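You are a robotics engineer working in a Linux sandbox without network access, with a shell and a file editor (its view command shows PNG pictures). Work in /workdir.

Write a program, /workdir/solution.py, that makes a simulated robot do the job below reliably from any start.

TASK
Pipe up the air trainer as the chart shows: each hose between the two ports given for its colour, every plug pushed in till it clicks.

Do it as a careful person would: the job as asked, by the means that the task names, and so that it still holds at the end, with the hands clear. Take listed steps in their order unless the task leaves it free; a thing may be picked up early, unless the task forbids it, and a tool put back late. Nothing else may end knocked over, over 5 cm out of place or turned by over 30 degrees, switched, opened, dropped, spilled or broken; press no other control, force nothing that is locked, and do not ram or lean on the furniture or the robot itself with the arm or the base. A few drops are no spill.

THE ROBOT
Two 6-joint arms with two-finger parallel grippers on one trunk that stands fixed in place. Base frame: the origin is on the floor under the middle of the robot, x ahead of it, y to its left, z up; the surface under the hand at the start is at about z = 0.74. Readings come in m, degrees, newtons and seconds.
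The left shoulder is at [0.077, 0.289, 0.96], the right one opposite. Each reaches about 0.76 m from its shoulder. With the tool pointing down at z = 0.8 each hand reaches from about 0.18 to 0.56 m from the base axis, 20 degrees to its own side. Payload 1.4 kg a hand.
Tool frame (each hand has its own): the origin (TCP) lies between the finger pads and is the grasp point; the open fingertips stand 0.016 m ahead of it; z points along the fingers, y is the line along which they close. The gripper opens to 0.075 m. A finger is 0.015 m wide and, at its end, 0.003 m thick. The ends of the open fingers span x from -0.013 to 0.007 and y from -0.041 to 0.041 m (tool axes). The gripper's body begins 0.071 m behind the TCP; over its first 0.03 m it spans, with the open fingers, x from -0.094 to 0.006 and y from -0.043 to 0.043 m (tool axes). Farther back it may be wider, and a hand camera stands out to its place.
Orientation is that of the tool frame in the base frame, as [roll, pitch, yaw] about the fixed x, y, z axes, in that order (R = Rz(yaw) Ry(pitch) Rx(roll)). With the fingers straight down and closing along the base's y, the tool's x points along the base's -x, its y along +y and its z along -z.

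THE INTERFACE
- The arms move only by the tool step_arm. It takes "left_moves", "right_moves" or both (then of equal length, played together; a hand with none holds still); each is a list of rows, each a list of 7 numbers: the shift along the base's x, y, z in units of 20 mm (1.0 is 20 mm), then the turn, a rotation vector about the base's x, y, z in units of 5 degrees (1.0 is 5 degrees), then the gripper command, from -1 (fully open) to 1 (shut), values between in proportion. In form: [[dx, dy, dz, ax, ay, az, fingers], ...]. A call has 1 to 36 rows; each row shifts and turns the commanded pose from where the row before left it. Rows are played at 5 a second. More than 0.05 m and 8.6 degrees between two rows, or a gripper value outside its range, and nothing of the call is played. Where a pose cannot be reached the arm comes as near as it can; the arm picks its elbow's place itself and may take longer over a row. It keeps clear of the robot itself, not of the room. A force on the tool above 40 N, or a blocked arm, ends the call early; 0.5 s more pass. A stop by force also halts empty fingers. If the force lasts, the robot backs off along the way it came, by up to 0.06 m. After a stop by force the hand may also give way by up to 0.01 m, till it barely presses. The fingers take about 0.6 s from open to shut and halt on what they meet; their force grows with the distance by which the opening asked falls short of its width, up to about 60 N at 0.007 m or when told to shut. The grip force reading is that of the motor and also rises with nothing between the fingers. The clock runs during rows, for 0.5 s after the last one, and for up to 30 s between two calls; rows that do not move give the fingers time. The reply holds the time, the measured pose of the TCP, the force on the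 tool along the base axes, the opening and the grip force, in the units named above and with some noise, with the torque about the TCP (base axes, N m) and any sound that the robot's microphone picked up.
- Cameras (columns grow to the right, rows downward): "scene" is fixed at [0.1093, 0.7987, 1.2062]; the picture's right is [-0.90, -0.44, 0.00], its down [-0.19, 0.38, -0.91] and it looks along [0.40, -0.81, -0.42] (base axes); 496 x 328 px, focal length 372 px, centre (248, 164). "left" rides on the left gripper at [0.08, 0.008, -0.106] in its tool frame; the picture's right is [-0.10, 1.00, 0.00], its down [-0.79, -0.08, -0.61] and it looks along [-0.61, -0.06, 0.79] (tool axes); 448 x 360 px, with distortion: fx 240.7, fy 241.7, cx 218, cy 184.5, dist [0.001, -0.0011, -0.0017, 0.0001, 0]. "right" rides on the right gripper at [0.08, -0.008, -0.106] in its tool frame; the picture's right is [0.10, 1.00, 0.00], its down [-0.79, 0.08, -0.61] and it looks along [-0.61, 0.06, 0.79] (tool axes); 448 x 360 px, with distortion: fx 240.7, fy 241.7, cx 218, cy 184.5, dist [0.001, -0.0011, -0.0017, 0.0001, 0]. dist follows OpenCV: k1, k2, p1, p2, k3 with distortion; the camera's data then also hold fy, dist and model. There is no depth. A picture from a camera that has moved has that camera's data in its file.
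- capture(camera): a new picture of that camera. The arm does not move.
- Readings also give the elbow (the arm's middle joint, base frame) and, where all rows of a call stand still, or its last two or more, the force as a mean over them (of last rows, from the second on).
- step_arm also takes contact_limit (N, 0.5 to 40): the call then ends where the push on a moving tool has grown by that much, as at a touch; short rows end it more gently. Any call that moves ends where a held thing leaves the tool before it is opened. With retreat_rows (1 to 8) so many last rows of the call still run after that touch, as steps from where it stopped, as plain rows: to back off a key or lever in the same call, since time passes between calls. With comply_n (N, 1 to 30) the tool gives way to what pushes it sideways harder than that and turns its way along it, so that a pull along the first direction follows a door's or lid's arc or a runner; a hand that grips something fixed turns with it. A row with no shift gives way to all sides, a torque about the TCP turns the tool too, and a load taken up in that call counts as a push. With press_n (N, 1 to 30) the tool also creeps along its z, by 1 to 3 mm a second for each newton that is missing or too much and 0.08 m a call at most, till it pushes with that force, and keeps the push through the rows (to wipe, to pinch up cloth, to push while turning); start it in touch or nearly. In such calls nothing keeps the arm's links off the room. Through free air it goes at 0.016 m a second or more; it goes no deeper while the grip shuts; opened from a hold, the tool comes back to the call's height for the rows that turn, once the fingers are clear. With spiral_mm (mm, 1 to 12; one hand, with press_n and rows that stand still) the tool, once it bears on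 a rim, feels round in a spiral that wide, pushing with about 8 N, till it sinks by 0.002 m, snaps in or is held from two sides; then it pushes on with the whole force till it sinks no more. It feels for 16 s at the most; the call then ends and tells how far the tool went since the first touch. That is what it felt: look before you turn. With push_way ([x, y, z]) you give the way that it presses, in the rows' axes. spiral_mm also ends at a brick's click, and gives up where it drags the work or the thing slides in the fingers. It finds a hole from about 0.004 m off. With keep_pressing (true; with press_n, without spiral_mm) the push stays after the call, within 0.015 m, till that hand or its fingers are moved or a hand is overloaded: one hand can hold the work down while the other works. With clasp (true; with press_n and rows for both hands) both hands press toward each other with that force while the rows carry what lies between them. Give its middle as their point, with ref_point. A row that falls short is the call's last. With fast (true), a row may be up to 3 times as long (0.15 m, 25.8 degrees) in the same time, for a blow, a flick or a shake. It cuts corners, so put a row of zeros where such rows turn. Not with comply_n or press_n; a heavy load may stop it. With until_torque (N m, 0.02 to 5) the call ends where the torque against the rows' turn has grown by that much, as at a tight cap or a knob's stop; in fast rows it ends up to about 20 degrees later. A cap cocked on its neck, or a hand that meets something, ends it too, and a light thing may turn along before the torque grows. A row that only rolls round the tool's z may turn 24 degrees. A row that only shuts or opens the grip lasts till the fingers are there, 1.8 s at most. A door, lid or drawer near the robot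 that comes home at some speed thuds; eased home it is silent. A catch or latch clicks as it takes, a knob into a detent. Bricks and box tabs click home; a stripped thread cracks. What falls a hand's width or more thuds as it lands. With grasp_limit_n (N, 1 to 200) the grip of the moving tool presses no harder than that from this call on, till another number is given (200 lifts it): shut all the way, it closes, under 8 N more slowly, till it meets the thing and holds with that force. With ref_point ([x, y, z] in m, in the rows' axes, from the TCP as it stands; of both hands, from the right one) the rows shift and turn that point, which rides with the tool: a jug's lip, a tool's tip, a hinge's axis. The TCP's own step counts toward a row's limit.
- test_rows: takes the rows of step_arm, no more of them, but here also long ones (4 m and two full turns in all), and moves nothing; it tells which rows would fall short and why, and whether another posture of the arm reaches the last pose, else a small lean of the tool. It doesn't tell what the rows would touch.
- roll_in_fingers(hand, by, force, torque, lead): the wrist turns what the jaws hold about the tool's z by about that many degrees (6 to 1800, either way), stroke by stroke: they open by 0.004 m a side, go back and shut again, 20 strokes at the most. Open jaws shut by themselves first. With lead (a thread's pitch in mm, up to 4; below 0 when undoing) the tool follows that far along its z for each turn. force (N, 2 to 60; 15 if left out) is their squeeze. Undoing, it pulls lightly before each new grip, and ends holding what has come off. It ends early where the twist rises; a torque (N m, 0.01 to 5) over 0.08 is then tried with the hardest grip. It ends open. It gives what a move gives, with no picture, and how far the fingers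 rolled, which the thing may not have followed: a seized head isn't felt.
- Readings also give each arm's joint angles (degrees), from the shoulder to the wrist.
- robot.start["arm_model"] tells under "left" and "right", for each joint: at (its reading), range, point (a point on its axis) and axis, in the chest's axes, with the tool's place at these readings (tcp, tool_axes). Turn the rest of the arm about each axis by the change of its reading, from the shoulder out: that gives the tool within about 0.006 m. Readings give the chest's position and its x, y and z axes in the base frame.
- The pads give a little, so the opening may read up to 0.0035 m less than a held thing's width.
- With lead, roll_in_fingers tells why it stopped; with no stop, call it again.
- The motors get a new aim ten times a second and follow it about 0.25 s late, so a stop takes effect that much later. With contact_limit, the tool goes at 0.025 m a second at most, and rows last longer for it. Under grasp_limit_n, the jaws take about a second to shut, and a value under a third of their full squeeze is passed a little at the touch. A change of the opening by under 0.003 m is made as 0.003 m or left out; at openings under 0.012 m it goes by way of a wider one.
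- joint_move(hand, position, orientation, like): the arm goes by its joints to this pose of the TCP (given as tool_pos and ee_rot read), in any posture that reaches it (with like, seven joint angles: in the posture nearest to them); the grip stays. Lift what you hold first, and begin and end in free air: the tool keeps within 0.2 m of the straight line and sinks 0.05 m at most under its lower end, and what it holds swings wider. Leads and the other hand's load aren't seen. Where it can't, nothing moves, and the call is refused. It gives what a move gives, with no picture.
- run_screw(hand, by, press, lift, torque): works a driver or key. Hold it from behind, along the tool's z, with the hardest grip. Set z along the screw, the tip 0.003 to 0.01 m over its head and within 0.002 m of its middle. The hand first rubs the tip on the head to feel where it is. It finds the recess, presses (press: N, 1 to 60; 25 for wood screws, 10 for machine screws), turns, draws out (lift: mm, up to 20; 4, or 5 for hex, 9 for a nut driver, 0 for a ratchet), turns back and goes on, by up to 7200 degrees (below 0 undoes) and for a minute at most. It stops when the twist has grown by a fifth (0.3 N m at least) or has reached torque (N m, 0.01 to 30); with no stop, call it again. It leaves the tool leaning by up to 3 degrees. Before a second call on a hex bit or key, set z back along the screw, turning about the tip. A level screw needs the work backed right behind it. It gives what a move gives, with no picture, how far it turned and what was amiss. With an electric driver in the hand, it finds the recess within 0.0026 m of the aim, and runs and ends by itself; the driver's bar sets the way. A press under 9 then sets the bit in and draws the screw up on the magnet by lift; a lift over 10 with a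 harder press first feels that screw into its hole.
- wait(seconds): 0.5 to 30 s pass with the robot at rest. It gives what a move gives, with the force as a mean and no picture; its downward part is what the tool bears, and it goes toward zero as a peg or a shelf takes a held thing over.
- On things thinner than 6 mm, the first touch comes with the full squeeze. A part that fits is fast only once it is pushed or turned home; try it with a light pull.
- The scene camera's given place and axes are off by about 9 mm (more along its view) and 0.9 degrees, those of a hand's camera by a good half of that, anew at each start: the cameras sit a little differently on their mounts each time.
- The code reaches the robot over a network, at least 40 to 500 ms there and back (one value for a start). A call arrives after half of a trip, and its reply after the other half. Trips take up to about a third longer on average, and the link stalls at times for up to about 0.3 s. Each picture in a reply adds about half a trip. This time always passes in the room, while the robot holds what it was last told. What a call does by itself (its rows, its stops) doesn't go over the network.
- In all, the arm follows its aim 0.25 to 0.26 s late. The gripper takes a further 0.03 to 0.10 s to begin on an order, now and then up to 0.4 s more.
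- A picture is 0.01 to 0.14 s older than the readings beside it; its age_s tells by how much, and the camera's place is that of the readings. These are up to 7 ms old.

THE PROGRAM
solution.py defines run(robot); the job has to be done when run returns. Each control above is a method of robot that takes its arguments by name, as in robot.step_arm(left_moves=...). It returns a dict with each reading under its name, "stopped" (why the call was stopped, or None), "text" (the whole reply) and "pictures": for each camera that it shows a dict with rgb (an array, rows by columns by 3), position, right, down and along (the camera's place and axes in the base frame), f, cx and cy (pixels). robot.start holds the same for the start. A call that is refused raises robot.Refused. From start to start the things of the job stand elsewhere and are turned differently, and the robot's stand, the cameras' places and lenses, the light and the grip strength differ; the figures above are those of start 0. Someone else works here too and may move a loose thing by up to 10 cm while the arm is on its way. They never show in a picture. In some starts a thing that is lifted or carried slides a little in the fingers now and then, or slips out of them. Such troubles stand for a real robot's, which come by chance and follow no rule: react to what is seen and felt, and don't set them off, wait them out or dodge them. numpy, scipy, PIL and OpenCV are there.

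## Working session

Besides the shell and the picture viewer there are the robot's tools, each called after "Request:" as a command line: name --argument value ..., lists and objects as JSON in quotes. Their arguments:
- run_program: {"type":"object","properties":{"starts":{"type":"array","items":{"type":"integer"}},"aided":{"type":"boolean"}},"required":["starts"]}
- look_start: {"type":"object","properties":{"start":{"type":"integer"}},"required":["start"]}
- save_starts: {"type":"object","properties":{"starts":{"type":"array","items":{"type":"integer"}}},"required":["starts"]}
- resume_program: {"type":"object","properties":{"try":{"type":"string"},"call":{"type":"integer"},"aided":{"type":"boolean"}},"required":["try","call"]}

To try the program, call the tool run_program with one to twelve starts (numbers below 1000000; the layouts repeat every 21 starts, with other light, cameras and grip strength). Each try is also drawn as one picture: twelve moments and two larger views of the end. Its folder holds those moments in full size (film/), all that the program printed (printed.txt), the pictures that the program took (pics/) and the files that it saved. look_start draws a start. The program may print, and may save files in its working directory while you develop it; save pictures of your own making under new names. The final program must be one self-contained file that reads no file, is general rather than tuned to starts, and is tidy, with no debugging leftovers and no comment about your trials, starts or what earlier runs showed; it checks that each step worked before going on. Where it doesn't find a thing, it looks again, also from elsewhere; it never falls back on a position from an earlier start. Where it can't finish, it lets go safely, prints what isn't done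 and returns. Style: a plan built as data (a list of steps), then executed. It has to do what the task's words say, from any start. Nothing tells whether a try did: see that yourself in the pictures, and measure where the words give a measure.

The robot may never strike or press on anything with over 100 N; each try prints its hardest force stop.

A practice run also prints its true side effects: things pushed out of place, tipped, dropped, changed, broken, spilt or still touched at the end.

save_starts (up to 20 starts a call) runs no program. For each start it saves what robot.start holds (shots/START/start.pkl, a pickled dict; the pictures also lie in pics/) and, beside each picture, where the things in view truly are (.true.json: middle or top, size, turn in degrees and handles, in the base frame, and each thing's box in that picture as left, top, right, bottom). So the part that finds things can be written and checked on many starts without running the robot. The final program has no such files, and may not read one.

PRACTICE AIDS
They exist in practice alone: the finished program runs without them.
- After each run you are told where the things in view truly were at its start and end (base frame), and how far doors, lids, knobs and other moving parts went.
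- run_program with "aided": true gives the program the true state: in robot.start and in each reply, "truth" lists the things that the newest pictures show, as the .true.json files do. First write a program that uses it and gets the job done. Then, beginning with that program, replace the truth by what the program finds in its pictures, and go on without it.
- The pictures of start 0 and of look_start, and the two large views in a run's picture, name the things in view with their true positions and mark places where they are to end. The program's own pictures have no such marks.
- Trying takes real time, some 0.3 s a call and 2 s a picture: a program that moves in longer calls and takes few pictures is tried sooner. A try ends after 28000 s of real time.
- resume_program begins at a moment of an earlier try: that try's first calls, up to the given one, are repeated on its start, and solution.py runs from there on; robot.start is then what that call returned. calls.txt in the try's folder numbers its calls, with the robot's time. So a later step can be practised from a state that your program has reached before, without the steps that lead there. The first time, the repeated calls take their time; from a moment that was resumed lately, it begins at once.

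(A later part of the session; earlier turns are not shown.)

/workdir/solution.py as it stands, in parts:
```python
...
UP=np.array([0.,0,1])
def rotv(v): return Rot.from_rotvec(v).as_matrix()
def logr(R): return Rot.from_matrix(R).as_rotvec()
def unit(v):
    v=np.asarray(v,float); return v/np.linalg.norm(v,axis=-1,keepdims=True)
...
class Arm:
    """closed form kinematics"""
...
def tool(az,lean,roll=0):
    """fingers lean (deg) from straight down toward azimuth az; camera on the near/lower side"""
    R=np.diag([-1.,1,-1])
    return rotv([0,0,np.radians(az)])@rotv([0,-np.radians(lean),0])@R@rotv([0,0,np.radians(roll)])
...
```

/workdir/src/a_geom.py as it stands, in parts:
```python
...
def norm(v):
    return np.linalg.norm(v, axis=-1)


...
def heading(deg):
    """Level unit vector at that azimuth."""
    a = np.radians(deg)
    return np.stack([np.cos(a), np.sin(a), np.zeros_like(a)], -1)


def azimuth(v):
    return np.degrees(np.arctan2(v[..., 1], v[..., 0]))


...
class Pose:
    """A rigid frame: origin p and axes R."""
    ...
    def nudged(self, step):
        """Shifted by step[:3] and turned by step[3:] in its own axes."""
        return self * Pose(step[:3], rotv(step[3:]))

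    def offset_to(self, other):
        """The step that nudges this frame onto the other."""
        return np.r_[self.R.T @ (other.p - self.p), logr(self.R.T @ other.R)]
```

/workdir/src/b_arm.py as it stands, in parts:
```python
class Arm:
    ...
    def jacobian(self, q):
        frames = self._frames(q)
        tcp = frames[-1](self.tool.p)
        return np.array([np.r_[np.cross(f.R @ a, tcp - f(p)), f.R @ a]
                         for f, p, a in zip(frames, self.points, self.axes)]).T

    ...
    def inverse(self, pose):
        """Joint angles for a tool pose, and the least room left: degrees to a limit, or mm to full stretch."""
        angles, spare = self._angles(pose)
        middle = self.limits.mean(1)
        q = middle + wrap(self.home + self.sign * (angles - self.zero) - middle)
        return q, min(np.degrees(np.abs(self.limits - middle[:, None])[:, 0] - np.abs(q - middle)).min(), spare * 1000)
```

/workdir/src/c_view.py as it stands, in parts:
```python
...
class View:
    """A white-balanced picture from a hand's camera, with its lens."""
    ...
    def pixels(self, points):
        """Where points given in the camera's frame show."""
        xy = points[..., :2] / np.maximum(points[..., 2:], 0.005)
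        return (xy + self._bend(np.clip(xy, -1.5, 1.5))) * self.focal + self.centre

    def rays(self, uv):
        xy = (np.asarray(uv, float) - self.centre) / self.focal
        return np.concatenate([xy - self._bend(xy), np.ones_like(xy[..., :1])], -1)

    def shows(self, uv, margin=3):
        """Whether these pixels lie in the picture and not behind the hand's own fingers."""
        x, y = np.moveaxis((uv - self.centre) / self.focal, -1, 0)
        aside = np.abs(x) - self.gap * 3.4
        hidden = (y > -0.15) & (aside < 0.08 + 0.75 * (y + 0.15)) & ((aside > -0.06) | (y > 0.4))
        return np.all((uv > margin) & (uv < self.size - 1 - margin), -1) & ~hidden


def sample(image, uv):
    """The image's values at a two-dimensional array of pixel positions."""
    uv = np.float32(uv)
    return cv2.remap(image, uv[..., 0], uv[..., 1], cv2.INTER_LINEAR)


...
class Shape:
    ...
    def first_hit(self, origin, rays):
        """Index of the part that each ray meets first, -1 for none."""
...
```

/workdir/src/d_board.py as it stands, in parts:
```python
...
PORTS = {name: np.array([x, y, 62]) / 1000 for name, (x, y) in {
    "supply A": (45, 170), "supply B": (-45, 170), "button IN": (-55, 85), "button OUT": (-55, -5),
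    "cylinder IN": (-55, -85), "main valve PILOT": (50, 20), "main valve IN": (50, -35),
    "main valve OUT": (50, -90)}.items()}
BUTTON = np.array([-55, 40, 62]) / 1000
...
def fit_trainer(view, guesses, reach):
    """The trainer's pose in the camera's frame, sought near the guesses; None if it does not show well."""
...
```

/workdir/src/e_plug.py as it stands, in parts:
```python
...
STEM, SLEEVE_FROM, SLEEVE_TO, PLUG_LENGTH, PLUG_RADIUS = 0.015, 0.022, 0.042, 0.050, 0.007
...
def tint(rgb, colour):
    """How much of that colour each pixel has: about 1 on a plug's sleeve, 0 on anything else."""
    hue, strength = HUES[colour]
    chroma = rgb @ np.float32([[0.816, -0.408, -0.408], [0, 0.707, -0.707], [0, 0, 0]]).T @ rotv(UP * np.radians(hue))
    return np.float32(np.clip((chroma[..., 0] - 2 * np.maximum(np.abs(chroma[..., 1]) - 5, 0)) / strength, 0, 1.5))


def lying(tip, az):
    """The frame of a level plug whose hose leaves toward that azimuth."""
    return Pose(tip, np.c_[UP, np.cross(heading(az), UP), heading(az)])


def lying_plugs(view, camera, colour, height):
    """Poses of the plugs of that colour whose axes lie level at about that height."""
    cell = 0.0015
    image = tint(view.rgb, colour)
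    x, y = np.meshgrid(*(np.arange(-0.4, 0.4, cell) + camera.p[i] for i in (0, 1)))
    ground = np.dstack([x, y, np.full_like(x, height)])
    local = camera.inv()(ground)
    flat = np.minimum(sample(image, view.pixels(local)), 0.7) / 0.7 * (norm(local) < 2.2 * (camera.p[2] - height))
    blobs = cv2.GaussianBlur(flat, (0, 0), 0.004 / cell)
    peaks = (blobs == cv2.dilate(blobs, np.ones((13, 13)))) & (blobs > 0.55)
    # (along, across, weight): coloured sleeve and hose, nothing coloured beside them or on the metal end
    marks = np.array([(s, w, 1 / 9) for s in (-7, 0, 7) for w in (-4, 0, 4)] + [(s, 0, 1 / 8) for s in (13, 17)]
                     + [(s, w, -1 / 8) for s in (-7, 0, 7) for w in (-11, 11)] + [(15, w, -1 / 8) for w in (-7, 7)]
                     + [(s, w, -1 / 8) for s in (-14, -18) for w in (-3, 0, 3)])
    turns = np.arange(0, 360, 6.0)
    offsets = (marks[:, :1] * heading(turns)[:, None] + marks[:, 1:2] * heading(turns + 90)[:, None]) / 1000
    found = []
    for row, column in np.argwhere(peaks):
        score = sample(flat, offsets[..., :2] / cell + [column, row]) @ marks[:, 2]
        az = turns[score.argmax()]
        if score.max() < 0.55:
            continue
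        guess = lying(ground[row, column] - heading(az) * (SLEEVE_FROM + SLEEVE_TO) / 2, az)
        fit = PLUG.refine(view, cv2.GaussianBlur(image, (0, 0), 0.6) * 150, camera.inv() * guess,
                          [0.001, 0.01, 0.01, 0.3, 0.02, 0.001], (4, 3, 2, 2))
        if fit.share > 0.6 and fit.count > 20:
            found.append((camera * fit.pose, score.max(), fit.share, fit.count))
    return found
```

View /workdir/tmp/m1.png

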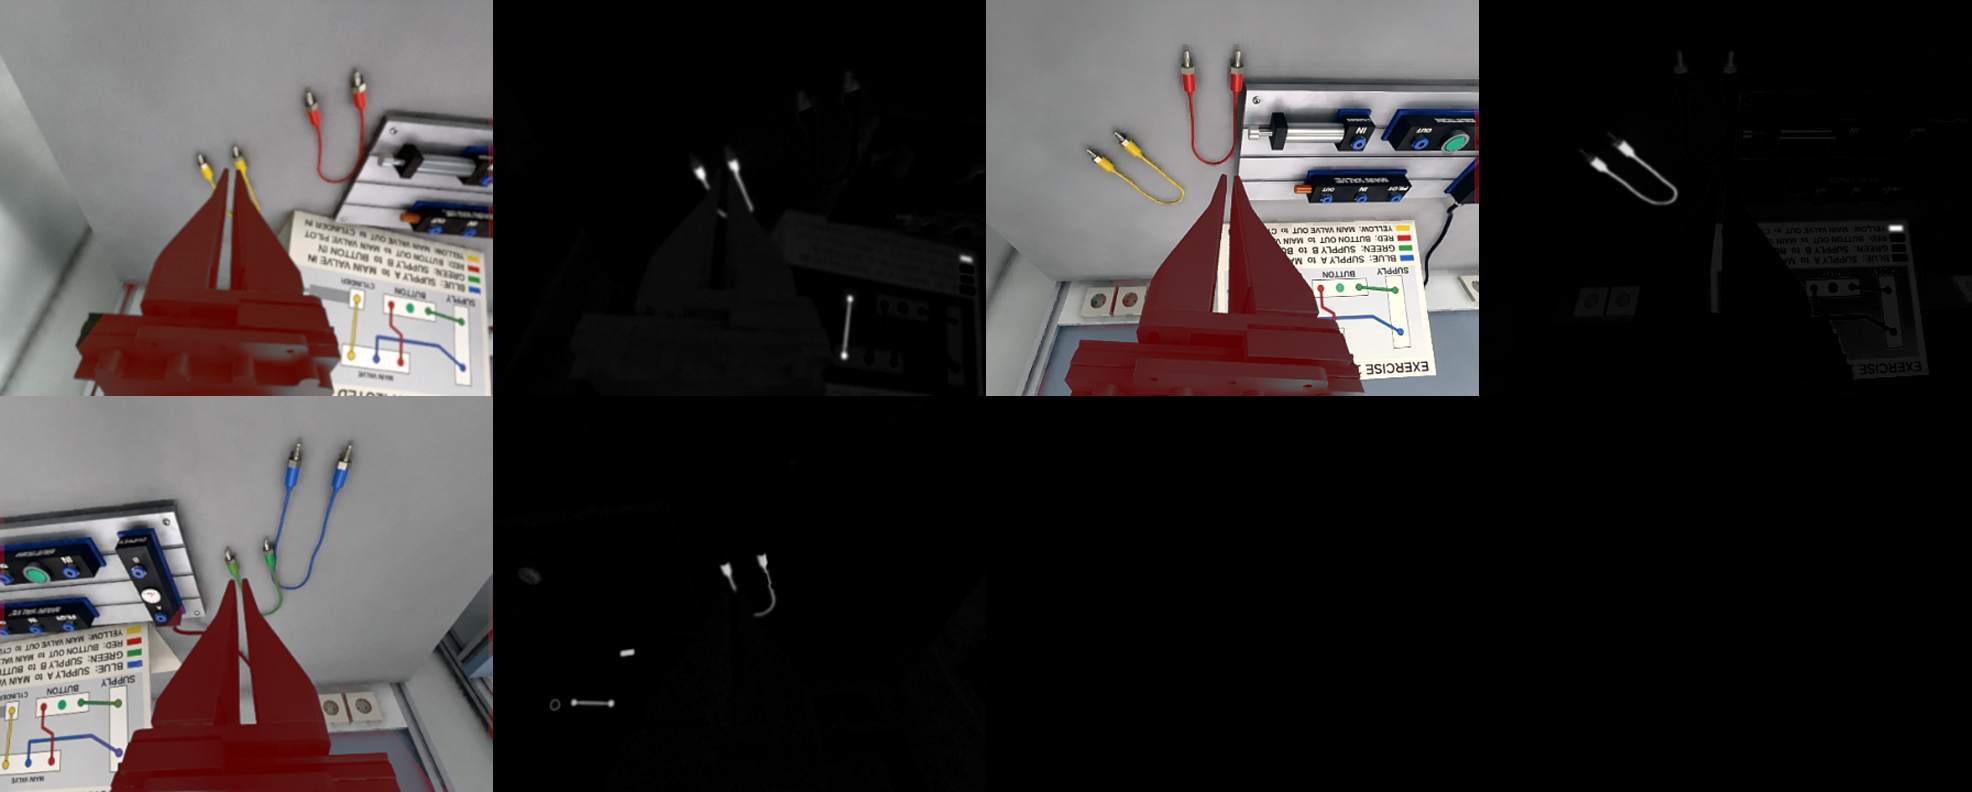

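```bash
cd /workdir; python3 - <<'E'
s=open('src/e_plug.py').read()
s=s.replace("flat = np.minimum(sample(image, view.pixels(local)), 0.7) / 0.7 * (norm(local) < 2.2 * (camera.p[2] - height))","flat = np.clip(2 * sample(image, view.pixels(local)) - 0.4, 0, 1) * (norm(local) < 2 * (camera.p[2] - height))")
s=s.replace('''        if fit.share > 0.6 and fit.count > 20:
            found.append((camera * fit.pose, score.max(), fit.share, fit.count))
    return found
''','''        if fit.share > 0.65 and fit.count > 18:
            found.append(camera * fit.pose)
    return found


def sleeve_start(view, plug, colour):
    """How far along its axis a plug lies from this pose in the camera's frame; None if no such plug shows."""
    side = unit(plug.inv().p * [1, 1, 0])
    along = np.arange(-0.014, 0.014, 0.00025)
    points = (side * PLUG_RADIUS + np.outer(along + SLEEVE_FROM, UP)
              + np.array([-0.002, 0, 0.002])[:, None, None] * np.cross(UP, side))
    profile = sample(tint(view.rgb, colour), view.pixels(plug(points))).mean(0)
    profile = np.minimum(profile, np.percentile(profile, 85))
    rise = np.convolve(np.pad(profile, 12, "edge"), np.r_[np.ones(12), 0, -np.ones(12)] / 12, "valid")
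    return along[rise.argmax()] if rise.max() > 0.15 else None


def fingertip(view, near):
    """Pixel of the dark fingertip near this one, if it stands against a plain, light ground."""
    x, y = np.round(near).astype(int) - 22
    patch = cv2.resize(view.rgb[y:y + 45, x:x + 45].max(2), None, fx=4, fy=4, interpolation=cv2.INTER_CUBIC)
    dark, light = np.percentile(patch[-20:], 8), np.median(patch[:80])
    labels = cv2.connectedComponents(np.uint8(patch < (dark + light) / 2))[1]
    finger = labels == np.bincount(labels[-1], minlength=2)[1:].argmax() + 1
    rows, columns = np.nonzero(finger)
    if light < dark + 40 or not len(rows) or not 8 < rows.min() < 150:
        return None
    top = rows.min()
    if not (10 < finger[top + 10].sum() < 45 and finger[top + 28].sum() < 75):
        return None
    return (np.array([columns[rows < top + 12].mean(), top]) + 0.5) / 4 - 0.5 + [x, y]
''')
open('src/e_plug.py','w').write(s)
E
cat > src/f_rig.py <<'E'

# ---------------------------------------------------------------- the robot

TIP = np.array([0.005, 0, 0.016])  # the fingertips' corner that the hand's camera sees, in the tool frame
JOINT_STIFFNESS = np.array([300, 300, 300, 10, 10, 10])
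WIDE = 0.075


class Trouble(Exception):
    """A step did not work out."""


class Hand:
    """One arm with its gripper and camera."""

    def __init__(self, start, side, slot):
        self.side, self.arm, self.slot = side, Arm(start, side), slot
        self.outward = 1 if side == "left" else -1
        self.note(start)
        self.aim, self.asked = self.read, self.gap
        self.mount = self.read.inv() * View(start["pictures"][side], self.gap).stated
        self.anchor = self.arm.jacobian(self.arm.inverse(Pose(self.arm.base + [0.3, 0, -0.1], tool(0, 0)))[0])[:3]

    def note(self, reply):
        turn = Rotation.from_euler("xyz", reply[self.side + "_ee_rot"], degrees=True)
        self.read = Pose(reply[self.side + "_tool_pos"], turn.as_matrix())
        self.gap = reply[self.side + "_opening"]

    def radial(self, point):
        return azimuth(point - self.arm.base)


class Rig:
    """Moves the hands to true poses, learning from its pictures how far the readings are off.

    The estimate holds the trainer's place and turn, then for each hand its joints' offsets, a shift of
    the whole arm and the error of the camera's mount.
    """

    def __init__(self, robot):
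        self.robot = robot
        self.hands = [Hand(robot.start, side, 4 + 15 * i) for i, side in enumerate(("left", "right"))]
        per_hand = np.r_[np.radians([0.4] * 3 + [3] * 3), [0.004] * 6, np.radians([0.4] * 3)]
        self.estimate = np.r_[0.53, 0, 0.74, 0, np.zeros(30)]
        self.covariance = np.diag(np.r_[0.1, 0.1, 0.01, 0.3, per_hand, per_hand] ** 2)

    def board(self, estimate=None):
        x = self.estimate if estimate is None else estimate
        return Pose(x[:3], rotv(UP * x[3]))

    def true(self, hand, read=None, estimate=None):
        """Where the tool truly is at this reading."""
        x = (self.estimate if estimate is None else estimate)[hand.slot:]
        return hand.arm.forward(hand.arm.inverse(read or hand.read)[0] + x[:6]) + (x[6:9] - hand.anchor @ x[:6])

    def mount(self, hand, estimate=None):
        return hand.mount.nudged((self.estimate if estimate is None else estimate)[hand.slot + 9:hand.slot + 15])

    def joints(self, hand, pose):
        """The joint readings at which the tool truly has this pose, and the room left there."""
        x = self.estimate[hand.slot:]
        q, room = hand.arm.inverse(pose + (hand.anchor @ x[:6] - x[6:9]))
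        q = q - x[:6]
        return q, min(room, np.degrees(min((q - hand.arm.limits[:, 0]).min(), (hand.arm.limits[:, 1] - q).min())))

    def learn(self, misfit, noise):
        """Kalman update that drives misfit(estimate) toward zero; a misfit far beyond belief is left out."""
        now = misfit(self.estimate)
        H = np.array([(misfit(self.estimate + 1e-5 * e) - now) / 1e-5 for e in np.eye(len(self.estimate))]).T
        weight = np.linalg.inv(H @ self.covariance @ H.T + noise)
        if now @ weight @ now > 60:
            return False
        gain = self.covariance @ H.T @ weight
        self.estimate = self.estimate - gain @ now
        self.covariance = self.covariance - gain @ H @ self.covariance
        return True

    def capture(self, hand):
        view = View(self.robot.capture(camera=hand.side)["pictures"][hand.side], hand.gap)
        view.read = view.stated * hand.mount.inv()
        view.camera = self.true(hand, view.read) * self.mount(hand)
        view.trainer = None
        return view

    def sight(self, hand, view, fit):
        """Learns from the trainer's pose in a picture."""
        def misfit(x):
            return fit.pose.offset_to((self.true(hand, view.read, x) * self.mount(hand, x)).inv() * self.board(x))
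        drift = np.zeros(len(self.estimate))
        drift[hand.slot + 3:hand.slot + 9] = [0.002] * 3 + [0.0007] * 3
        self.covariance += np.diag(drift ** 2)
        if self.learn(misfit, 9 * fit.covariance + np.diag(np.r_[[0.0003] * 3, [0.002] * 3] ** 2)):
            view.camera, view.trainer = self.true(hand, view.read) * self.mount(hand), fit.pose

    def look(self, hand):
        view = self.capture(hand)
        fit = fit_trainer(view, [view.camera.inv() * self.board()], 36)
        if fit:
            self.sight(hand, view, fit)
        return view

    def play(self, hand, aims, gap=None, **options):
        """Commands these poses, one a row; gives the last reply."""
        hand.asked = hand.asked if gap is None else gap
        for first in range(0, len(aims), 36):
            poses = [hand.aim] + aims[first:first + 36]
            rows = [np.r_[(b.p - a.p) / 0.02, np.degrees(logr(b.R @ a.R.T)) / 5, 1 - 2 * hand.asked / WIDE].tolist()
                    for a, b in zip(poses, poses[1:])]
            reply = self.robot.step_arm(**{hand.side + "_moves": rows}, **options)
            for each in self.hands:
                each.note(reply)
            hand.aim = poses[-1]
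            if reply["stopped"] or "out of reach" in reply["text"]:
                way = unit(poses[-1].p - poses[0].p + 1e-9)
                on_line = poses[-1] + way * dot(hand.read.p - poses[-1].p, way)
                hand.aim = on_line if "row's line" in reply["text"] else hand.read
                reply["stopped"] = reply["stopped"] or "out of reach"
                break
        return reply

    def between(self, hand, aim, q, pace):
        """Commanded poses along the joints' straight way from an aim to these joint readings."""
        begin = hand.arm.inverse(aim)[0]
        fine = [hand.arm.forward(begin + (q - begin) * t) for t in np.linspace(0, 1, 13)]
        steps = np.array([a.offset_to(b) for a, b in zip(fine, fine[1:])])
        count = int(12 * max(norm(steps[:, :3]).max() / 0.045, norm(steps[:, 3:]).max() / np.radians(8)) / pace) + 1
        return [hand.arm.forward(begin + (q - begin) * (k + 1) / count) for k in range(count)]

    def go(self, hand, *poses, gap=None, pace=1.0, rest=1):
        """Moves through these true poses."""
        aims = [hand.aim]
        for pose in poses:
            q, room = self.joints(hand, pose)
            if room < 0:
                raise Trouble("a pose is out of reach")
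            aims += self.between(hand, aims[-1], q, pace)
        if self.play(hand, aims[1:] + aims[-1:] * rest, gap)["stopped"]:
            raise Trouble("the arm was stopped on its way")

    def adjust(self, hand, pose, tolerance=0.001):
        """Takes up what the soft joints leave between the tool and a true pose close by."""
        for _ in range(3):
            now = self.true(hand)
            shift, turn = pose.p - now.p, logr(pose.R @ now.R.T)
            if norm(shift) < tolerance and norm(turn) < 0.015:
                return
            count = int(max(norm(shift) / 0.012, norm(turn) / 0.07)) + 1
            aims = [Pose(hand.aim.p + shift * t, rotv(turn * t) @ hand.aim.R) for t in np.arange(1, count + 1) / count]
            if self.play(hand, aims + aims[-1:])["stopped"]:
                raise Trouble("the arm was stopped while it was lining up")

    def grip(self, hand, gap):
        self.play(hand, [hand.aim] * 2, gap)

    def loaded(self, hand, aim, force):
        """The command under which the soft joints, held at the aim, press straight down with this force."""
        q = hand.arm.inverse(aim)[0]
        return hand.arm.forward(q - force * hand.arm.jacobian(q)[2] / JOINT_STIFFNESS)

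    def raised(self, hand, pose, height):
        """A pose above this one, leaning no more differently than the arm needs."""
        for turn in (0, 6, -6, 12, -12, 20, -20, 30, -30, 45):
            high = Pose(np.r_[pose.p[:2], max(pose.p[2], height)], pose.R @ rotv([0, -np.radians(turn), 0]))
            if self.joints(hand, high)[1] > 4:
                return high
        return Pose(np.r_[pose.p[:2], max(pose.p[2], height)], tool(hand.radial(pose.p), 30))


def hand_points(gap):
    """Spheres (centre in the tool frame, radius) that outline the fingers, the palm and the camera."""
    spheres = [(0.08, 0, -0.106, 0.018)] + [(0.08 - 0.07 * t, 0, -0.106 - 0.02 * t, 0.005) for t in (0.3, 0.5, 0.7)]
    for t in np.linspace(0, 1, 11):
        for x, z in ((0.004, 0.016 - 0.087 * t), (-0.093 * t - 0.001, 0.016 - 0.071 * t)):
            spheres += [(x, s * (gap / 2 + w), z, 0) for s in (-1, 1) for w in (0, 0.003 + 0.028 * t ** 1.3)]
    spheres += [(x, y, z, 0) for x in (0.006, -0.094) for y in np.linspace(-0.05, 0.05, 9) for z in (-0.075, -0.1)]
    return np.array(spheres)[:, :3], np.array(spheres)[:, 3]

E
cat > src/g_job.py <<'E'

# ---------------------------------------------------------------- the job

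# The chart. Of each hose's two ports, the first is the one that is plugged first.
CHART = {"red": ("button OUT", "main valve PILOT"), "blue": ("main valve IN", "supply A"),
         "yellow": ("cylinder IN", "main valve OUT"), "green": ("button IN", "supply B")}
GRASP_LEAN = -30  # the flattest that the fingers can take a lying plug from its hose end
GRASP_GAP = 0.030
HOVER = 0.045  # of the fingertips over a lying plug, for a last look
TRAVEL = 0.19  # height over the table for moves across it

Grasp = namedtuple("Grasp", "merit hand plug lean turn")


def hose_length(colour):
    """Between its plugs: the ports' distance and the two bends."""
    return norm(np.subtract(*(PORTS[port] for port in CHART[colour]))) + 0.17


class Job:
    def __init__(self, robot):
        self.rig = Rig(robot)
        self.hands = self.rig.hands
        self.seated = {}
        self.loose = {colour: [] for colour in CHART}

    @property
    def table(self):
        return self.rig.estimate[2]

    def port(self, name):
        return self.rig.board()(PORTS[name])

    # ------------------------------------------------------------ room to move

    def clearance(self, pose, gap, apart=None):
        """Least distance from a hand at this pose to the trainer and the plugs, but for the plug apart."""
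        points, radii = hand_points(gap)
        points = pose(points)
        boxes = np.array(TRAINER.bounds + [PORTS[port] + [[-0.008, -0.008, 0], [0.008, 0.008, 0.05]]
                                           for port in self.seated])
        local = self.rig.board().inv()(points)[:, None]
        distance = norm(np.maximum(np.maximum(boxes[:, 0] - local, local - boxes[:, 1]), 0)).min(1)
        for plug in sum(self.loose.values(), []):
            if plug is not apart:
                beads = plug(np.outer(np.linspace(0.005, 0.04, 6), UP))
                distance = np.minimum(distance, norm(points[:, None] - beads).min(1) - PLUG_RADIUS)
        return (distance - radii).min()

    def travel(self, hand, pose, gap=None, height=TRAVEL):
        """Up, across and down to a true pose; the other hand makes way first."""
        other = self.hands[1 - self.hands.index(hand)]
        if other.asked > 0 and other.read.p[1] * other.outward < 0.3 and norm(other.read.p - pose.p) < 0.6:
            self.park(other)
        self.cross(hand, pose, gap, height)

    def cross(self, hand, pose, gap, height):
        rig, now = self.rig, self.rig.true(hand)
        ends = [rig.raised(hand, end, self.table + height) for end in (now, pose)]
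        lift = now + UP * min(0.03, ends[0].p[2] - now.p[2])
        way = [lift] * bool(rig.joints(hand, lift)[1] > 0 and lift.p[2] > now.p[2] + 0.01) + ends
        rig.go(hand, *way, *[pose] * bool(ends[1].p[2] > pose.p[2]), gap=gap)

    def park(self, hand):
        spot = hand.arm.base + [0.2, 0.17 * hand.outward, 0]
        self.cross(hand, Pose(np.r_[spot[:2], self.table + 0.24], tool(hand.radial(spot), 10)), 0.02, TRAVEL)

    # ------------------------------------------------------------ looking

    def look(self, hand):
        """A picture, which also renews what is known of the loose plugs in it."""
        view = self.rig.look(hand)
        for colour, known in self.loose.items():
            found = [plug for plug in lying_plugs(view, view.camera, colour, self.table + PLUG_RADIUS)
                     if self.on_table(view, plug)]
            self.loose[colour] = found + [
                plug for plug in known if all(norm(plug.p - new.p) > 0.02 for new in found)
                and not view.shows(view.pixels(view.camera.inv()(plug([[0, 0, 0], [0, 0, 0.06]]))), 15).all()]
        return view

    def on_table(self, view, plug):
        """Tells a plug on the table from the trainer's coloured parts, the plugs in it and the chart."""
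        board = self.rig.board().inv()
        eye, middle = board(view.camera.p), board(plug([0, 0, 0.032]))
        way = unit(middle - eye)
        sleeves = np.array([PORTS[port] + UP * z - eye for port in self.seated for z in (0.01, 0.025, 0.04)] + [UP])
        return (middle[0] < 0.11 and TRAINER.first_hit(eye, way[None])[0] < 0
                and norm(np.cross(sleeves, way)).min() > 0.012)

    def viewpoint(self, hand, spot, height=0.2):
        """A pose from which the hand's camera has this spot of the table in the clear part of its picture."""
        az = hand.radial(spot)
        poses = [Pose(np.r_[spot[:2], self.table + height] - heading(az) * back, tool(az, lean))
                 for back, lean in ((0, 0), (0.02, 5), (0.04, 12), (0.07, 20), (0.11, 28), (0.15, 35))]
        return next((pose for pose in poses if self.rig.joints(hand, pose)[1] > 4), None)

    def search(self, colour, hint=None):
        """Looks over the table, nearest first, till the hose's free plugs are found."""
        wanted = 2 - list(self.seated.values()).count(colour)
        board = self.rig.board()
        spots = [board([x, y, 0]) for x, y in ((-0.2, 0), (-0.2, 0.2), (-0.2, -0.2), (-0.12, 0.36), (-0.12, -0.36),
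                                               (0.02, 0.33), (0.02, -0.33), (-0.08, 0.5), (-0.08, -0.5))]
        if hint is not None:
            spots = [hint] + sorted(spots, key=lambda spot: norm(spot - hint))
        for spot in spots:
            if len(self.loose[colour]) >= wanted:
                return
            hand = min(self.hands, key=lambda hand: norm(spot - hand.arm.base) + 0.3 * norm(spot - hand.read.p))
            pose = self.viewpoint(hand, spot)
            if pose:
                self.travel(hand, pose, 0.004)
                self.look(hand)
        if not self.loose[colour]:
            raise Trouble(f"no free {colour} plug is to be seen")

    def find_trainer(self):
        rig = self.rig
        for shift in (0.05, -0.05, 0.15, -0.15):
            hand = self.hands[shift < 0]
            spot = np.array([0.46, shift, self.table + 0.22])
            self.travel(hand, Pose(spot, tool(hand.radial(spot) / 2, 22)), 0.004)
            view = rig.capture(hand)
            blobs, _, stats, centres = cv2.connectedComponentsWithStats(np.uint8(tint(view.rgb, "teal") > 0.45))
            guesses = []
            for index in np.argsort(-stats[1:, 4])[:3] + 1:
                ray = view.camera.R @ view.rays(centres[index])
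                button = view.camera.p + ray * (self.table + BUTTON[2] - view.camera.p[2]) / ray[2]
                turns = rotv(np.outer(np.radians([0, -12, 12, -24, 24]), UP))
                guesses += [view.camera.inv() * Pose(button - R @ BUTTON, R) for R in turns if 0.25 < button[0] < 0.7]
            fit = fit_trainer(view, guesses, 12)
            if fit and fit.share > 0.75 and fit.count > 400:
                seen = view.camera * fit.pose
                rig.estimate[[0, 1, 3]] = *seen.p[:2], np.radians(azimuth(seen.R[:, 0]))
                rig.sight(hand, view, fit)
                if view.trainer:
                    return
        raise Trouble("the trainer is not to be seen")

    def calibrate(self, side):
        """Finds the open fingertips in the hand's own picture, over the bare table before the trainer."""
        rig, hand = self.rig, self.hands[side == "right"]
        for y in (0.1, 0.16, 0.04, 0.25):
            spot = np.array([0.3, y * hand.outward, self.table + 0.13])
            self.travel(hand, Pose(spot, tool(hand.radial(spot), -20)), WIDE)
            view = self.look(hand)
            tips = TIP + np.outer([-1, 1], [0, hand.gap / 2 + 0.0015, 0])
            seen = [fingertip(view, near) for near in view.pixels(rig.mount(hand).inv()(tips))]
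            if all(tip is not None for tip in seen) and rig.learn(
                    lambda x: (view.pixels(rig.mount(hand, x).inv()(tips)) - seen).ravel(), np.eye(4) * 0.4 ** 2):
                break
        else:
            raise Trouble(f"the {side} fingertips are not to be seen")
        for x, y, lean in ((-0.06, 0.13, 15), (-0.08, 0.3, 10)):
            spot = rig.board()([x, y * hand.outward, 0.2])
            self.travel(hand, Pose(spot, tool(hand.radial(spot), lean)), 0.004)
            self.look(hand)

    # ------------------------------------------------------------ taking and laying down

    def grasp_pose(self, plug, lean, turn):
        """The fingertips on the table astride the sleeve; turn is 0 or 180, for a hand turned end for end."""
        az = azimuth(plug.R[:, 2])
        R = tool(az + turn, lean)
        along = 0.032 + (0.0002 * lean - 0.004) * np.cos(np.radians(turn))
        tips = np.r_[plug.p[:2], self.table - 0.006 * min(0, np.sin(np.radians(lean)))] + heading(az) * along
        return Pose(tips - R @ TIP, R)

    def rate(self, hand, plug, lean, turn, apart=None):
        """A grasp with its merit, which is above zero where the hand reaches it and has room."""
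        pose = self.grasp_pose(plug, lean, turn)
        room = min(self.rig.joints(hand, pose + UP * z)[1] for z in (0, HOVER))
        merit = min(room - 2, 12) / 12
        if merit > 0:
            merit = min(merit, (self.clearance(pose, GRASP_GAP, apart or plug) - 0.001) / 0.012)
        return Grasp(merit, hand, plug, lean, turn)

    def take(self, grasp, colour):
        """Grips a lying plug; gives its pose in the tool frame."""
        rig, hand, plug = self.rig, grasp.hand, grasp.plug
        self.travel(hand, self.grasp_pose(plug, grasp.lean, grasp.turn) + UP * HOVER, GRASP_GAP)
        self.look(hand)
        plug = min(self.loose[colour], key=lambda new: norm(new.p - plug.p), default=None)
        if (plug is None or norm(plug.p - grasp.plug.p) > 0.025
                or self.rate(hand, plug, grasp.lean, grasp.turn).merit < -0.15):
            raise Trouble(f"the {colour} plug does not lie as expected")
        pose = self.grasp_pose(plug, grasp.lean, grasp.turn)
        rig.adjust(hand, pose + UP * 0.018, 0.0015)
        self.touch_down(hand, pose)
        self.loose[colour] = [other for other in self.loose[colour] if other is not plug]
        rig.grip(hand, 0)
        now = rig.true(hand)
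        az = azimuth(np.cross(now.R[:, 1], UP)) + grasp.turn
        held = self.grasp_pose(lying(np.zeros(3), az), np.degrees(np.arcsin(-now.R[2, 0] * -1)), grasp.turn)
        held = held.inv() * lying(UP * (self.table + PLUG_RADIUS), az)
        if not 0.011 < hand.gap < 0.016:
            raise Trouble(f"the fingers missed the {colour} plug")
        return self.check_hold(hand, rig.capture(hand), held, colour) if grasp.turn == 0 else held

    def touch_down(self, hand, pose):
        """Lowers the hand till the fingertips meet the table, which they should at this pose."""
        for _ in range(3):
            drop = self.rig.true(hand).p[2] - pose.p[2] + 0.008
            count = int(drop / 0.004) + 1
            self.rig.play(hand, [hand.aim + UP * -drop * (k + 1) / count for k in range(count)], contact_limit=7)
            if self.rig.true(hand).p[2] < pose.p[2] + 0.004:
                return
        raise Trouble("the fingers met something above the table")

    def check_hold(self, hand, view, held, colour):
        """The held plug's pose in the tool frame, put right along its axis by the picture."""
        shift = sleeve_start(view, self.rig.mount(hand).inv() * held, colour) if hand.gap > 0.011 else None
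        if shift is None:
            raise Trouble(f"the {colour} plug is not in the fingers")
        return held + held.R[:, 2] * shift

    def let_go(self, hand):
        self.rig.grip(hand, GRASP_GAP)

    def put_down(self, hand, held, spot, colour, height=TRAVEL):
        """Lays the held plug on the table at this pose."""
        pose = spot * held.inv()
        pose = Pose(pose.p, pose.R) if pose.R[2, 2] < 0 else spot.nudged(np.r_[0, 0, 0, 0, 0, np.pi]) * held.inv()
        self.travel(hand, pose + UP * 0.02, height=height)
        if hand.gap < 0.008:
            raise Trouble(f"the {colour} plug slipped out")
        self.touch_down(hand, pose)
        self.let_go(hand)
        self.loose[colour].append(spot)

    def tether(self, colour):
        """The port that holds the hose's other end, if any."""
        return next((self.port(port) for port, used in self.seated.items() if used == colour), None)

    def spots(self, hands, near, within, apart=None):
        """Places before the trainer where one of these hands can take a plug for plugging in, with their merit."""
        for hand in hands:
            for x in (0.28, 0.31, 0.34):
                for y in np.arange(-0.45, 0.46, 0.04):
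                    for az in range(-90, 91, 15):
                        spot = lying([x, y, self.table + PLUG_RADIUS], az)
                        if norm((spot([0, 0, 0.07]) - near)[:2]) < within:
                            merit = self.rate(hand, spot, GRASP_LEAN, 0, apart).merit
                            if merit > 0.3:
                                yield merit, spot

    def fetch(self, colour, hands, port):
        """Moves a plug that none of these hands can take as it lies to where one of them can."""
        grasps = [self.rate(hand, plug, lean, turn) for plug in self.loose[colour] for hand in self.hands
                  for lean in (-15, 0, 10, 20, 30) for turn in (0, 180)]
        grasps = sorted((g for g in grasps if g.merit > 0), key=lambda g: abs(g.lean - 5) / 150 + g.turn / 900 - g.merit)
        anchor = self.tether(colour)
        within = 0.4 if anchor is None else hose_length(colour) - 0.1
        for grasp in grasps[:8]:
            def cost(option):
                merit, spot = option
                way = (grasp.plug.p if anchor is None else anchor) - spot.p
                return norm(way) + 0.1 * (1 - dot(unit(way), spot.R[:, 2])) - 0.3 * merit
            options = sorted(self.spots(hands, self.port(port) if anchor is None else anchor, within, grasp.plug), key=cost)
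            spot = next((spot for _, spot in options
                         if self.rate(grasp.hand, spot, grasp.lean, grasp.turn, grasp.plug).merit > 0.3), None)
            if spot:
                held = self.take(grasp, colour)
                self.put_down(grasp.hand, held, spot, colour, 0.13)
                return
        raise Trouble(f"no way to take the {colour} plug")

    # ------------------------------------------------------------ plugging in

    def upright(self, held, tip, az):
        """The tool pose that holds the plug upright with its tip here."""
        R = tool(az, np.degrees(np.arctan2(-held.R[0, 2], -held.R[2, 2])))
        return Pose(tip - R @ held.p, R)

    def approaches(self, port):
        """For each hand that can plug this port in with room to spare, its best azimuth."""
        plug = lying(UP * (self.table + PLUG_RADIUS), 0)
        held = self.grasp_pose(plug, GRASP_LEAN, 0).inv() * plug
        best = {}
        for hand in self.hands:
            for az in np.arange(-80.0, 81, 4):
                pose = self.upright(held, self.port(port) - UP * STEM, az)
                q, room = self.rig.joints(hand, pose)
                room = min(room, self.rig.joints(hand, pose + UP * 0.06)[1])
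                free = min(self.clearance(pose + UP * z, 0.02) for z in (0.012, 0.03)) if room > 10 else 0
                merit = min(free, 0.016) / 0.016 - abs(np.degrees(q[4]) - 90) / 120
                if free > 0.004 and merit > best.get(hand, (-9,))[0]:
                    best[hand] = merit, az
        if not best:
            raise Trouble(f"no hand has room at {port}")
        return {hand: az for hand, (merit, az) in best.items() if merit > max(best.values())[0] - 0.35}

    def lay_tail(self, hand, held, colour, port, az):
        """Lifts the hose clear and lays its other plug before the trainer, where it can be taken later."""
        rig, length, target = self.rig, hose_length(colour), self.port(port)
        self.loose[colour] = []
        other = next(name for name in CHART[colour] if name != port)

        def cost(option):
            merit, spot = option
            way = (target - spot.p) * [1, 1, 0]
            return 1 - dot(unit(way), spot.R[:, 2]) + 3 * abs(norm(way) - (length - 0.07)) - merit
        spot = min(self.spots(self.approaches(other), target, length - 0.11), key=cost)[1]
        top = spot.p + UP * (length - 0.02)
        way = [Pose(top - heading(hand.radial(top)) * 0.03, tool(hand.radial(top), 45)),
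               self.upright(held, spot([0, 0, 0.06]) + UP * (length - 0.13), az)]
        self.travel(hand, way[0], height=length - 0.02)
        rig.play(hand, [hand.aim] * 4)
        rig.go(hand, way[1], pace=0.4, rest=0)
        return spot

    def line_up(self, hand, held, colour, port, az, offset):
        """Brings the plug's tip to an offset from the port; gives the plug's pose in the hand."""
        view = self.rig.look(hand)
        if not view.trainer:
            raise Trouble(f"{port} is not to be seen")
        held = self.check_hold(hand, view, held, colour)
        self.rig.adjust(hand, self.upright(held, self.port(port) + offset, az))
        return held

    def tip_offset(self, hand, view, held, port):
        """From the port to the held plug's tip, in the trainer's axes."""
        return view.trainer.inv()(self.rig.mount(hand).inv()(held.p)) - PORTS[port]

    def feel_in(self, hand, height):
        """Rests the tip on the collar and weaves it forward till it drops; tells whether it did."""
        rig, start, level = self.rig, hand.aim + UP * -(height + 0.001), hand.read.p[2] - height
        forward, sideways = start.R[:, 2], start.R[:, 1]
        rig.play(hand, [start, rig.loaded(hand, start, 1)])
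        for first in range(0, 48, 12):
            if hand.read.p[2] < level - 0.003:
                return True
            weave = [start + forward * 0.0003 * k + sideways * 0.006 * np.sin(k * np.pi / 2)
                     for k in range(first + 1, first + 13)]
            if rig.play(hand, [rig.loaded(hand, aim, 1) for aim in weave])["stopped"]:
                break
        return hand.read.p[2] < level - 0.003

    def push_home(self, hand, R):
        """Pushes straight down, harder and harder, till the plug clicks; tells whether it did."""
        rig, clicked = self.rig, False
        for force in (5, 10, 15, 20, 24):
            rest = Pose(hand.read.p - UP * 0.002, R)
            aims = rig.between(hand, hand.aim, hand.arm.inverse(rig.loaded(hand, rest, force))[0], 0.3)
            reply = rig.play(hand, aims + [aims[-1] + R[:, 1] * w for w in (0.004, -0.004, 0)])
            clicked = "snap" in reply["text"]
            if clicked or reply["stopped"]:
                break
        rig.play(hand, rig.between(hand, hand.aim, hand.arm.inverse(Pose(hand.read.p, R))[0], 0.6))
        return clicked

    def insert(self, hand, held, colour, port, az):
        rig, forward = self.rig, heading(az)
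        for short in (0.0035, 0.007, 0):
            held = self.line_up(hand, held, colour, port, az, UP * 0.008 - forward * short)
            held = self.line_up(hand, held, colour, port, az, UP * 0.003 - forward * short)
            R = hand.aim.R
            if self.feel_in(hand, (rig.true(hand)(held.p) - self.port(port))[2]):
                view = rig.look(hand)
                if view.trainer and norm(self.tip_offset(hand, view, held, port)[:2]) < 0.006:
                    if self.push_home(hand, R):
                        self.seated[port] = colour
                        self.let_go(hand)
                        now = rig.true(hand)
                        rig.go(hand, now + (UP * 0.01 - now.R[:, 2] * 0.025), pace=0.5, rest=0)
                        return
            rig.go(hand, self.upright(held, rig.true(hand)(held.p) * [1, 1, 0] + UP * (self.port(port)[2] + 0.02), az), pace=0.4)
        raise Trouble(f"the {colour} plug did not go into {port}")

    def plug_in(self, colour, port):
        ways = self.approaches(port)
        for _ in range(4):
            self.search(colour, self.loose[colour][0].p if self.loose[colour] else None) if not self.loose[colour] else None
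            grasp = max((self.rate(hand, plug, GRASP_LEAN, 0) for plug in self.loose[colour] for hand in ways),
                        key=lambda grasp: grasp.merit)
            if grasp.merit > 0:
                break
            self.fetch(colour, ways, port)
        else:
            raise Trouble(f"the {colour} plug cannot be laid ready")
        hand, az = grasp.hand, ways[grasp.hand]
        held = self.take(grasp, colour)
        hover = self.upright(held, self.port(port) + UP * 0.028 - heading(az) * 0.0035, az)
        if self.tether(colour) is None:
            tail = self.lay_tail(hand, held, colour, port, az)
            self.rig.go(hand, hover + UP * 0.05, hover, pace=0.5)
        else:
            tail = None
            self.travel(hand, hover)
        self.insert(hand, held, colour, port, az)
        if tail:
            self.search(colour, tail([0, 0, 0.03]))

    def recover(self):
        for hand in self.hands:
            if hand.asked == 0:
                self.let_go(hand)

    def finish(self):
        for hand in self.hands:
            self.park(hand)


PLAN = ([("find_trainer",), ("calibrate", "left"), ("calibrate", "right")]
        + [("plug_in", colour, port) for colour, ports in CHART.items() for port in ports]
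        + [("finish",)])


def run(robot):
    job = Job(robot)
    for name, *arguments in PLAN:
        for attempt in range(3):
            try:
                getattr(job, name)(*arguments)
                break
            except (Trouble, robot.Refused) as trouble:
                print(name, *arguments, "-", trouble)
                job.recover()
E
cat > dev/debug.py <<'E'


# ---- development wrapper
import pickle, time, traceback, functools
class Spy:
    def __init__(s, robot):
        s.r, s.start, s.Refused = robot, robot.start, robot.Refused
        s.log = [('start', {}, robot.start)]; s.t = robot.start.get('t'); s.truth = robot.start.get('truth') or []; s.t0 = time.time(); s.last=robot.start
    def __getattr__(s, name):
        def call(**kw):
            r = getattr(s.r, name)(**kw); s.log.append((name, kw, r))
            if 't' in r: s.t = r['t']; s.last=r
            if r.get('truth'): s.truth = r['truth']
            h = [l for l in r['text'].split('\n') if 'heard' in l]
            if h or (r.get('stopped') and 'contact_limit' not in kw) or 'out of reach' in r['text']: say('   !', h, (r.get('stopped') or '')[:110], 'REACH' if 'out of reach' in r['text'] else '')
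            if len(s.log) > MAXCALLS: raise KeyboardInterrupt
            return r
        return call
MAXCALLS = 1200
SPY = None
OUT = []
def say(*a):
    OUT.append('%d %.0fs ' % (len(SPY.log) - 1, SPY.t) + ' '.join(str(x) for x in a))
def fmt(x):
    if isinstance(x, Hand): return x.side
    if isinstance(x, Grasp): return 'G(%.2f %s %s lean %d turn %d)' % (x.merit, x.hand.side, fmt(x.plug), x.lean, x.turn)
    if isinstance(x, Pose): return 'P(%.1f %.1f %.1f az%.0f)' % (*(x.p * 1e3), azimuth(x.R[:, 2]))
    if isinstance(x, dict): return '{' + ' '.join(fmt(k) + ':' + fmt(v) for k, v in x.items()) + '}'
    if isinstance(x, np.ndarray) and x.ndim == 1: return str((x * 1e3).round(1).tolist())
    if isinstance(x, np.ndarray): return 'R'
    if isinstance(x, View): return ''
    if isinstance(x, float): return '%.4g' % x
    if isinstance(x, (list, tuple)): return '[' + ' '.join(fmt(v) for v in x) + ']'
    return str(x)
COL = ['red']
def plugs():
    return ' '.join('<%s tilt %s az %.0f>' % (' '.join('%.0f' % (c * 1e3) for c in t['centre']), t.get('tilt'), (t['yaw'] + 270) % 360 - 180) for t in SPY.truth if t['name'] == COL[0] + ' hose plug')
def trace(cls, name, before=False):
    f = getattr(cls, name, None)
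    if f is None: return
    @functools.wraps(f)
    def g(self, *a, **k):
        if name == 'plug_in': COL[0] = a[0]
        if before: say('>', name, *[fmt(x) for x in a])
        try: r = f(self, *a, **k)
        except Trouble as e:
            say('X', name, e, plugs()); raise
        say('<', name, '' if before else fmt(a), '=', fmt(r), plugs())
        return r
    setattr(cls, name, g)
for n in 'plug_in take fetch put_down search insert'.split(): trace(Job, n, True)
for n in 'lay_tail feel_in push_home tip_offset approaches'.split(): trace(Job, n)
_lu = Job.line_up
def line_up(self, hand, held, colour, port, az, offset):
    r = _lu(self, hand, held, colour, port, az, offset)
    say('  line_up held', fmt(r.p), 'tip-port', fmt(self.rig.true(hand)(r.p) - self.port(port)), plugs()); return r
Job.line_up = line_up
_sight = Rig.sight
def sight(self, hand, view, fit):
    c = view.camera; _sight(self, hand, view, fit); d = c.offset_to(view.camera); e = view.camera.offset_to(self.board() * fit.pose.inv())
    say('  sight', hand.side, '%.2f %d' % (fit.share, fit.count), 'ok' if view.trainer else 'REJECTED', fmt(d[:3]), np.degrees(d[3:]).round(1), 'left', fmt(e[:3]), np.degrees(e[3:]).round(1))
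Rig.sight = sight
_play = Rig.play
def play(self, hand, aims, gap=None, **o):
    r = _play(self, hand, aims, gap, **o)
    import inspect
    caller = inspect.stack()[1].function
    if caller in ('push_home', 'feel_in', 'touch_down'): say('    ', caller, fmt(self.true(hand).p), 'F', r[hand.side + '_contact_force'], plugs())
    return r
Rig.play = play
_run = run
def run(robot):
    global SPY
    SPY = Spy(robot)
    try:
        _run(SPY)
    except KeyboardInterrupt:
        say('call limit')
    except Exception:
        say(traceback.format_exc())
    finally:
        say('real %.0f' % (time.time() - SPY.t0))
        open('trace.txt', 'w').write('\n'.join(OUT) + '\n')
        pickle.dump(SPY.log, open('log.pkl', 'wb'))
        print(OUT[-2][-400:]); print(OUT[-1])
E
cat > build.sh <<'E'
#!/bin/bash
# build.sh [debug files...]
cat src/*.py "$@" > solution.py
python3 -m pyflakes solution.py 2>/dev/null; python3 -c "compile(open('solution.py').read(),'s','exec')"
E
chmod +x build.sh
python3 - <<'E'
import json,glob
zs=set()
for f in glob.glob('shots/*/pics/*.true.json'):
    for t in json.load(open(f))['things']:
        if 'button' in t['name']: zs.add(tuple(t['centre']))
print(zs)
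E
```

```text
{(0.475, 0.04, 0.799), (0.475, 0.09, 0.799), (0.475, 0.14, 0.799), (0.475, -0.01, 0.799)}
```

```bash
cd /workdir; ls; ls src dev runs; wc -l src/*.py dev/*.py; cat build.sh
```

```text
build.sh
dev
pics
runs
shots
solution.py
src
start0
tmp
tools_montage.py
v.sh
dev:
ba0.py
ba1.py
base.py
cal_board.py
debug.py
e1.py
e2.py
e3.py
e4.py
e5.py
e6.py
e7.py
e8.py
kin.py
lib.py
model0.pkl
model0.py
reach.py
reach2.py
t.py
t_board.py
t_cal.py
t_cal2.py
t_plug.py
t_tips.py
t_v.py

runs:
002_start1
004_start0
005_start0
006_start0
007_start0
008_start0
009_start0
010_start0
011_start0
012_start1
012_start13
012_start19
012_start3
012_start4
012_start9
013_start0
014_start0

src:
a_geom.py
b_arm.py
c_view.py
d_board.py
e_plug.py
f_rig.py
g_job.py
   77 src/a_geom.py
   55 src/b_arm.py
  155 src/c_view.py
   45 src/d_board.py
   79 src/e_plug.py
  177 src/f_rig.py
  417 src/g_job.py
   40 dev/ba0.py
   40 dev/ba1.py
   82 dev/base.py
   34 dev/cal_board.py
   85 dev/debug.py
   19 dev/e1.py
   22 dev/e2.py
   30 dev/e3.py
   20 dev/e4.py
   32 dev/e5.py
   11 dev/e6.py
   31 dev/e7.py
   27 dev/e8.py
   65 dev/kin.py
   14 dev/lib.py
    1 dev/model0.py
   19 dev/reach.py
   16 dev/reach2.py
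   14 dev/t.py
   21 dev/t_board.py
   34 dev/t_cal.py
   37 dev/t_cal2.py
   25 dev/t_plug.py
   32 dev/t_tips.py
   10 dev/t_v.py
 1766 total
#!/bin/bash
# build.sh [debug files...]
cat src/*.py "$@" > solution.py
python3 -m pyflakes solution.py 2>/dev/null; python3 -c "compile(open('solution.py').read(),'s','exec')"
```

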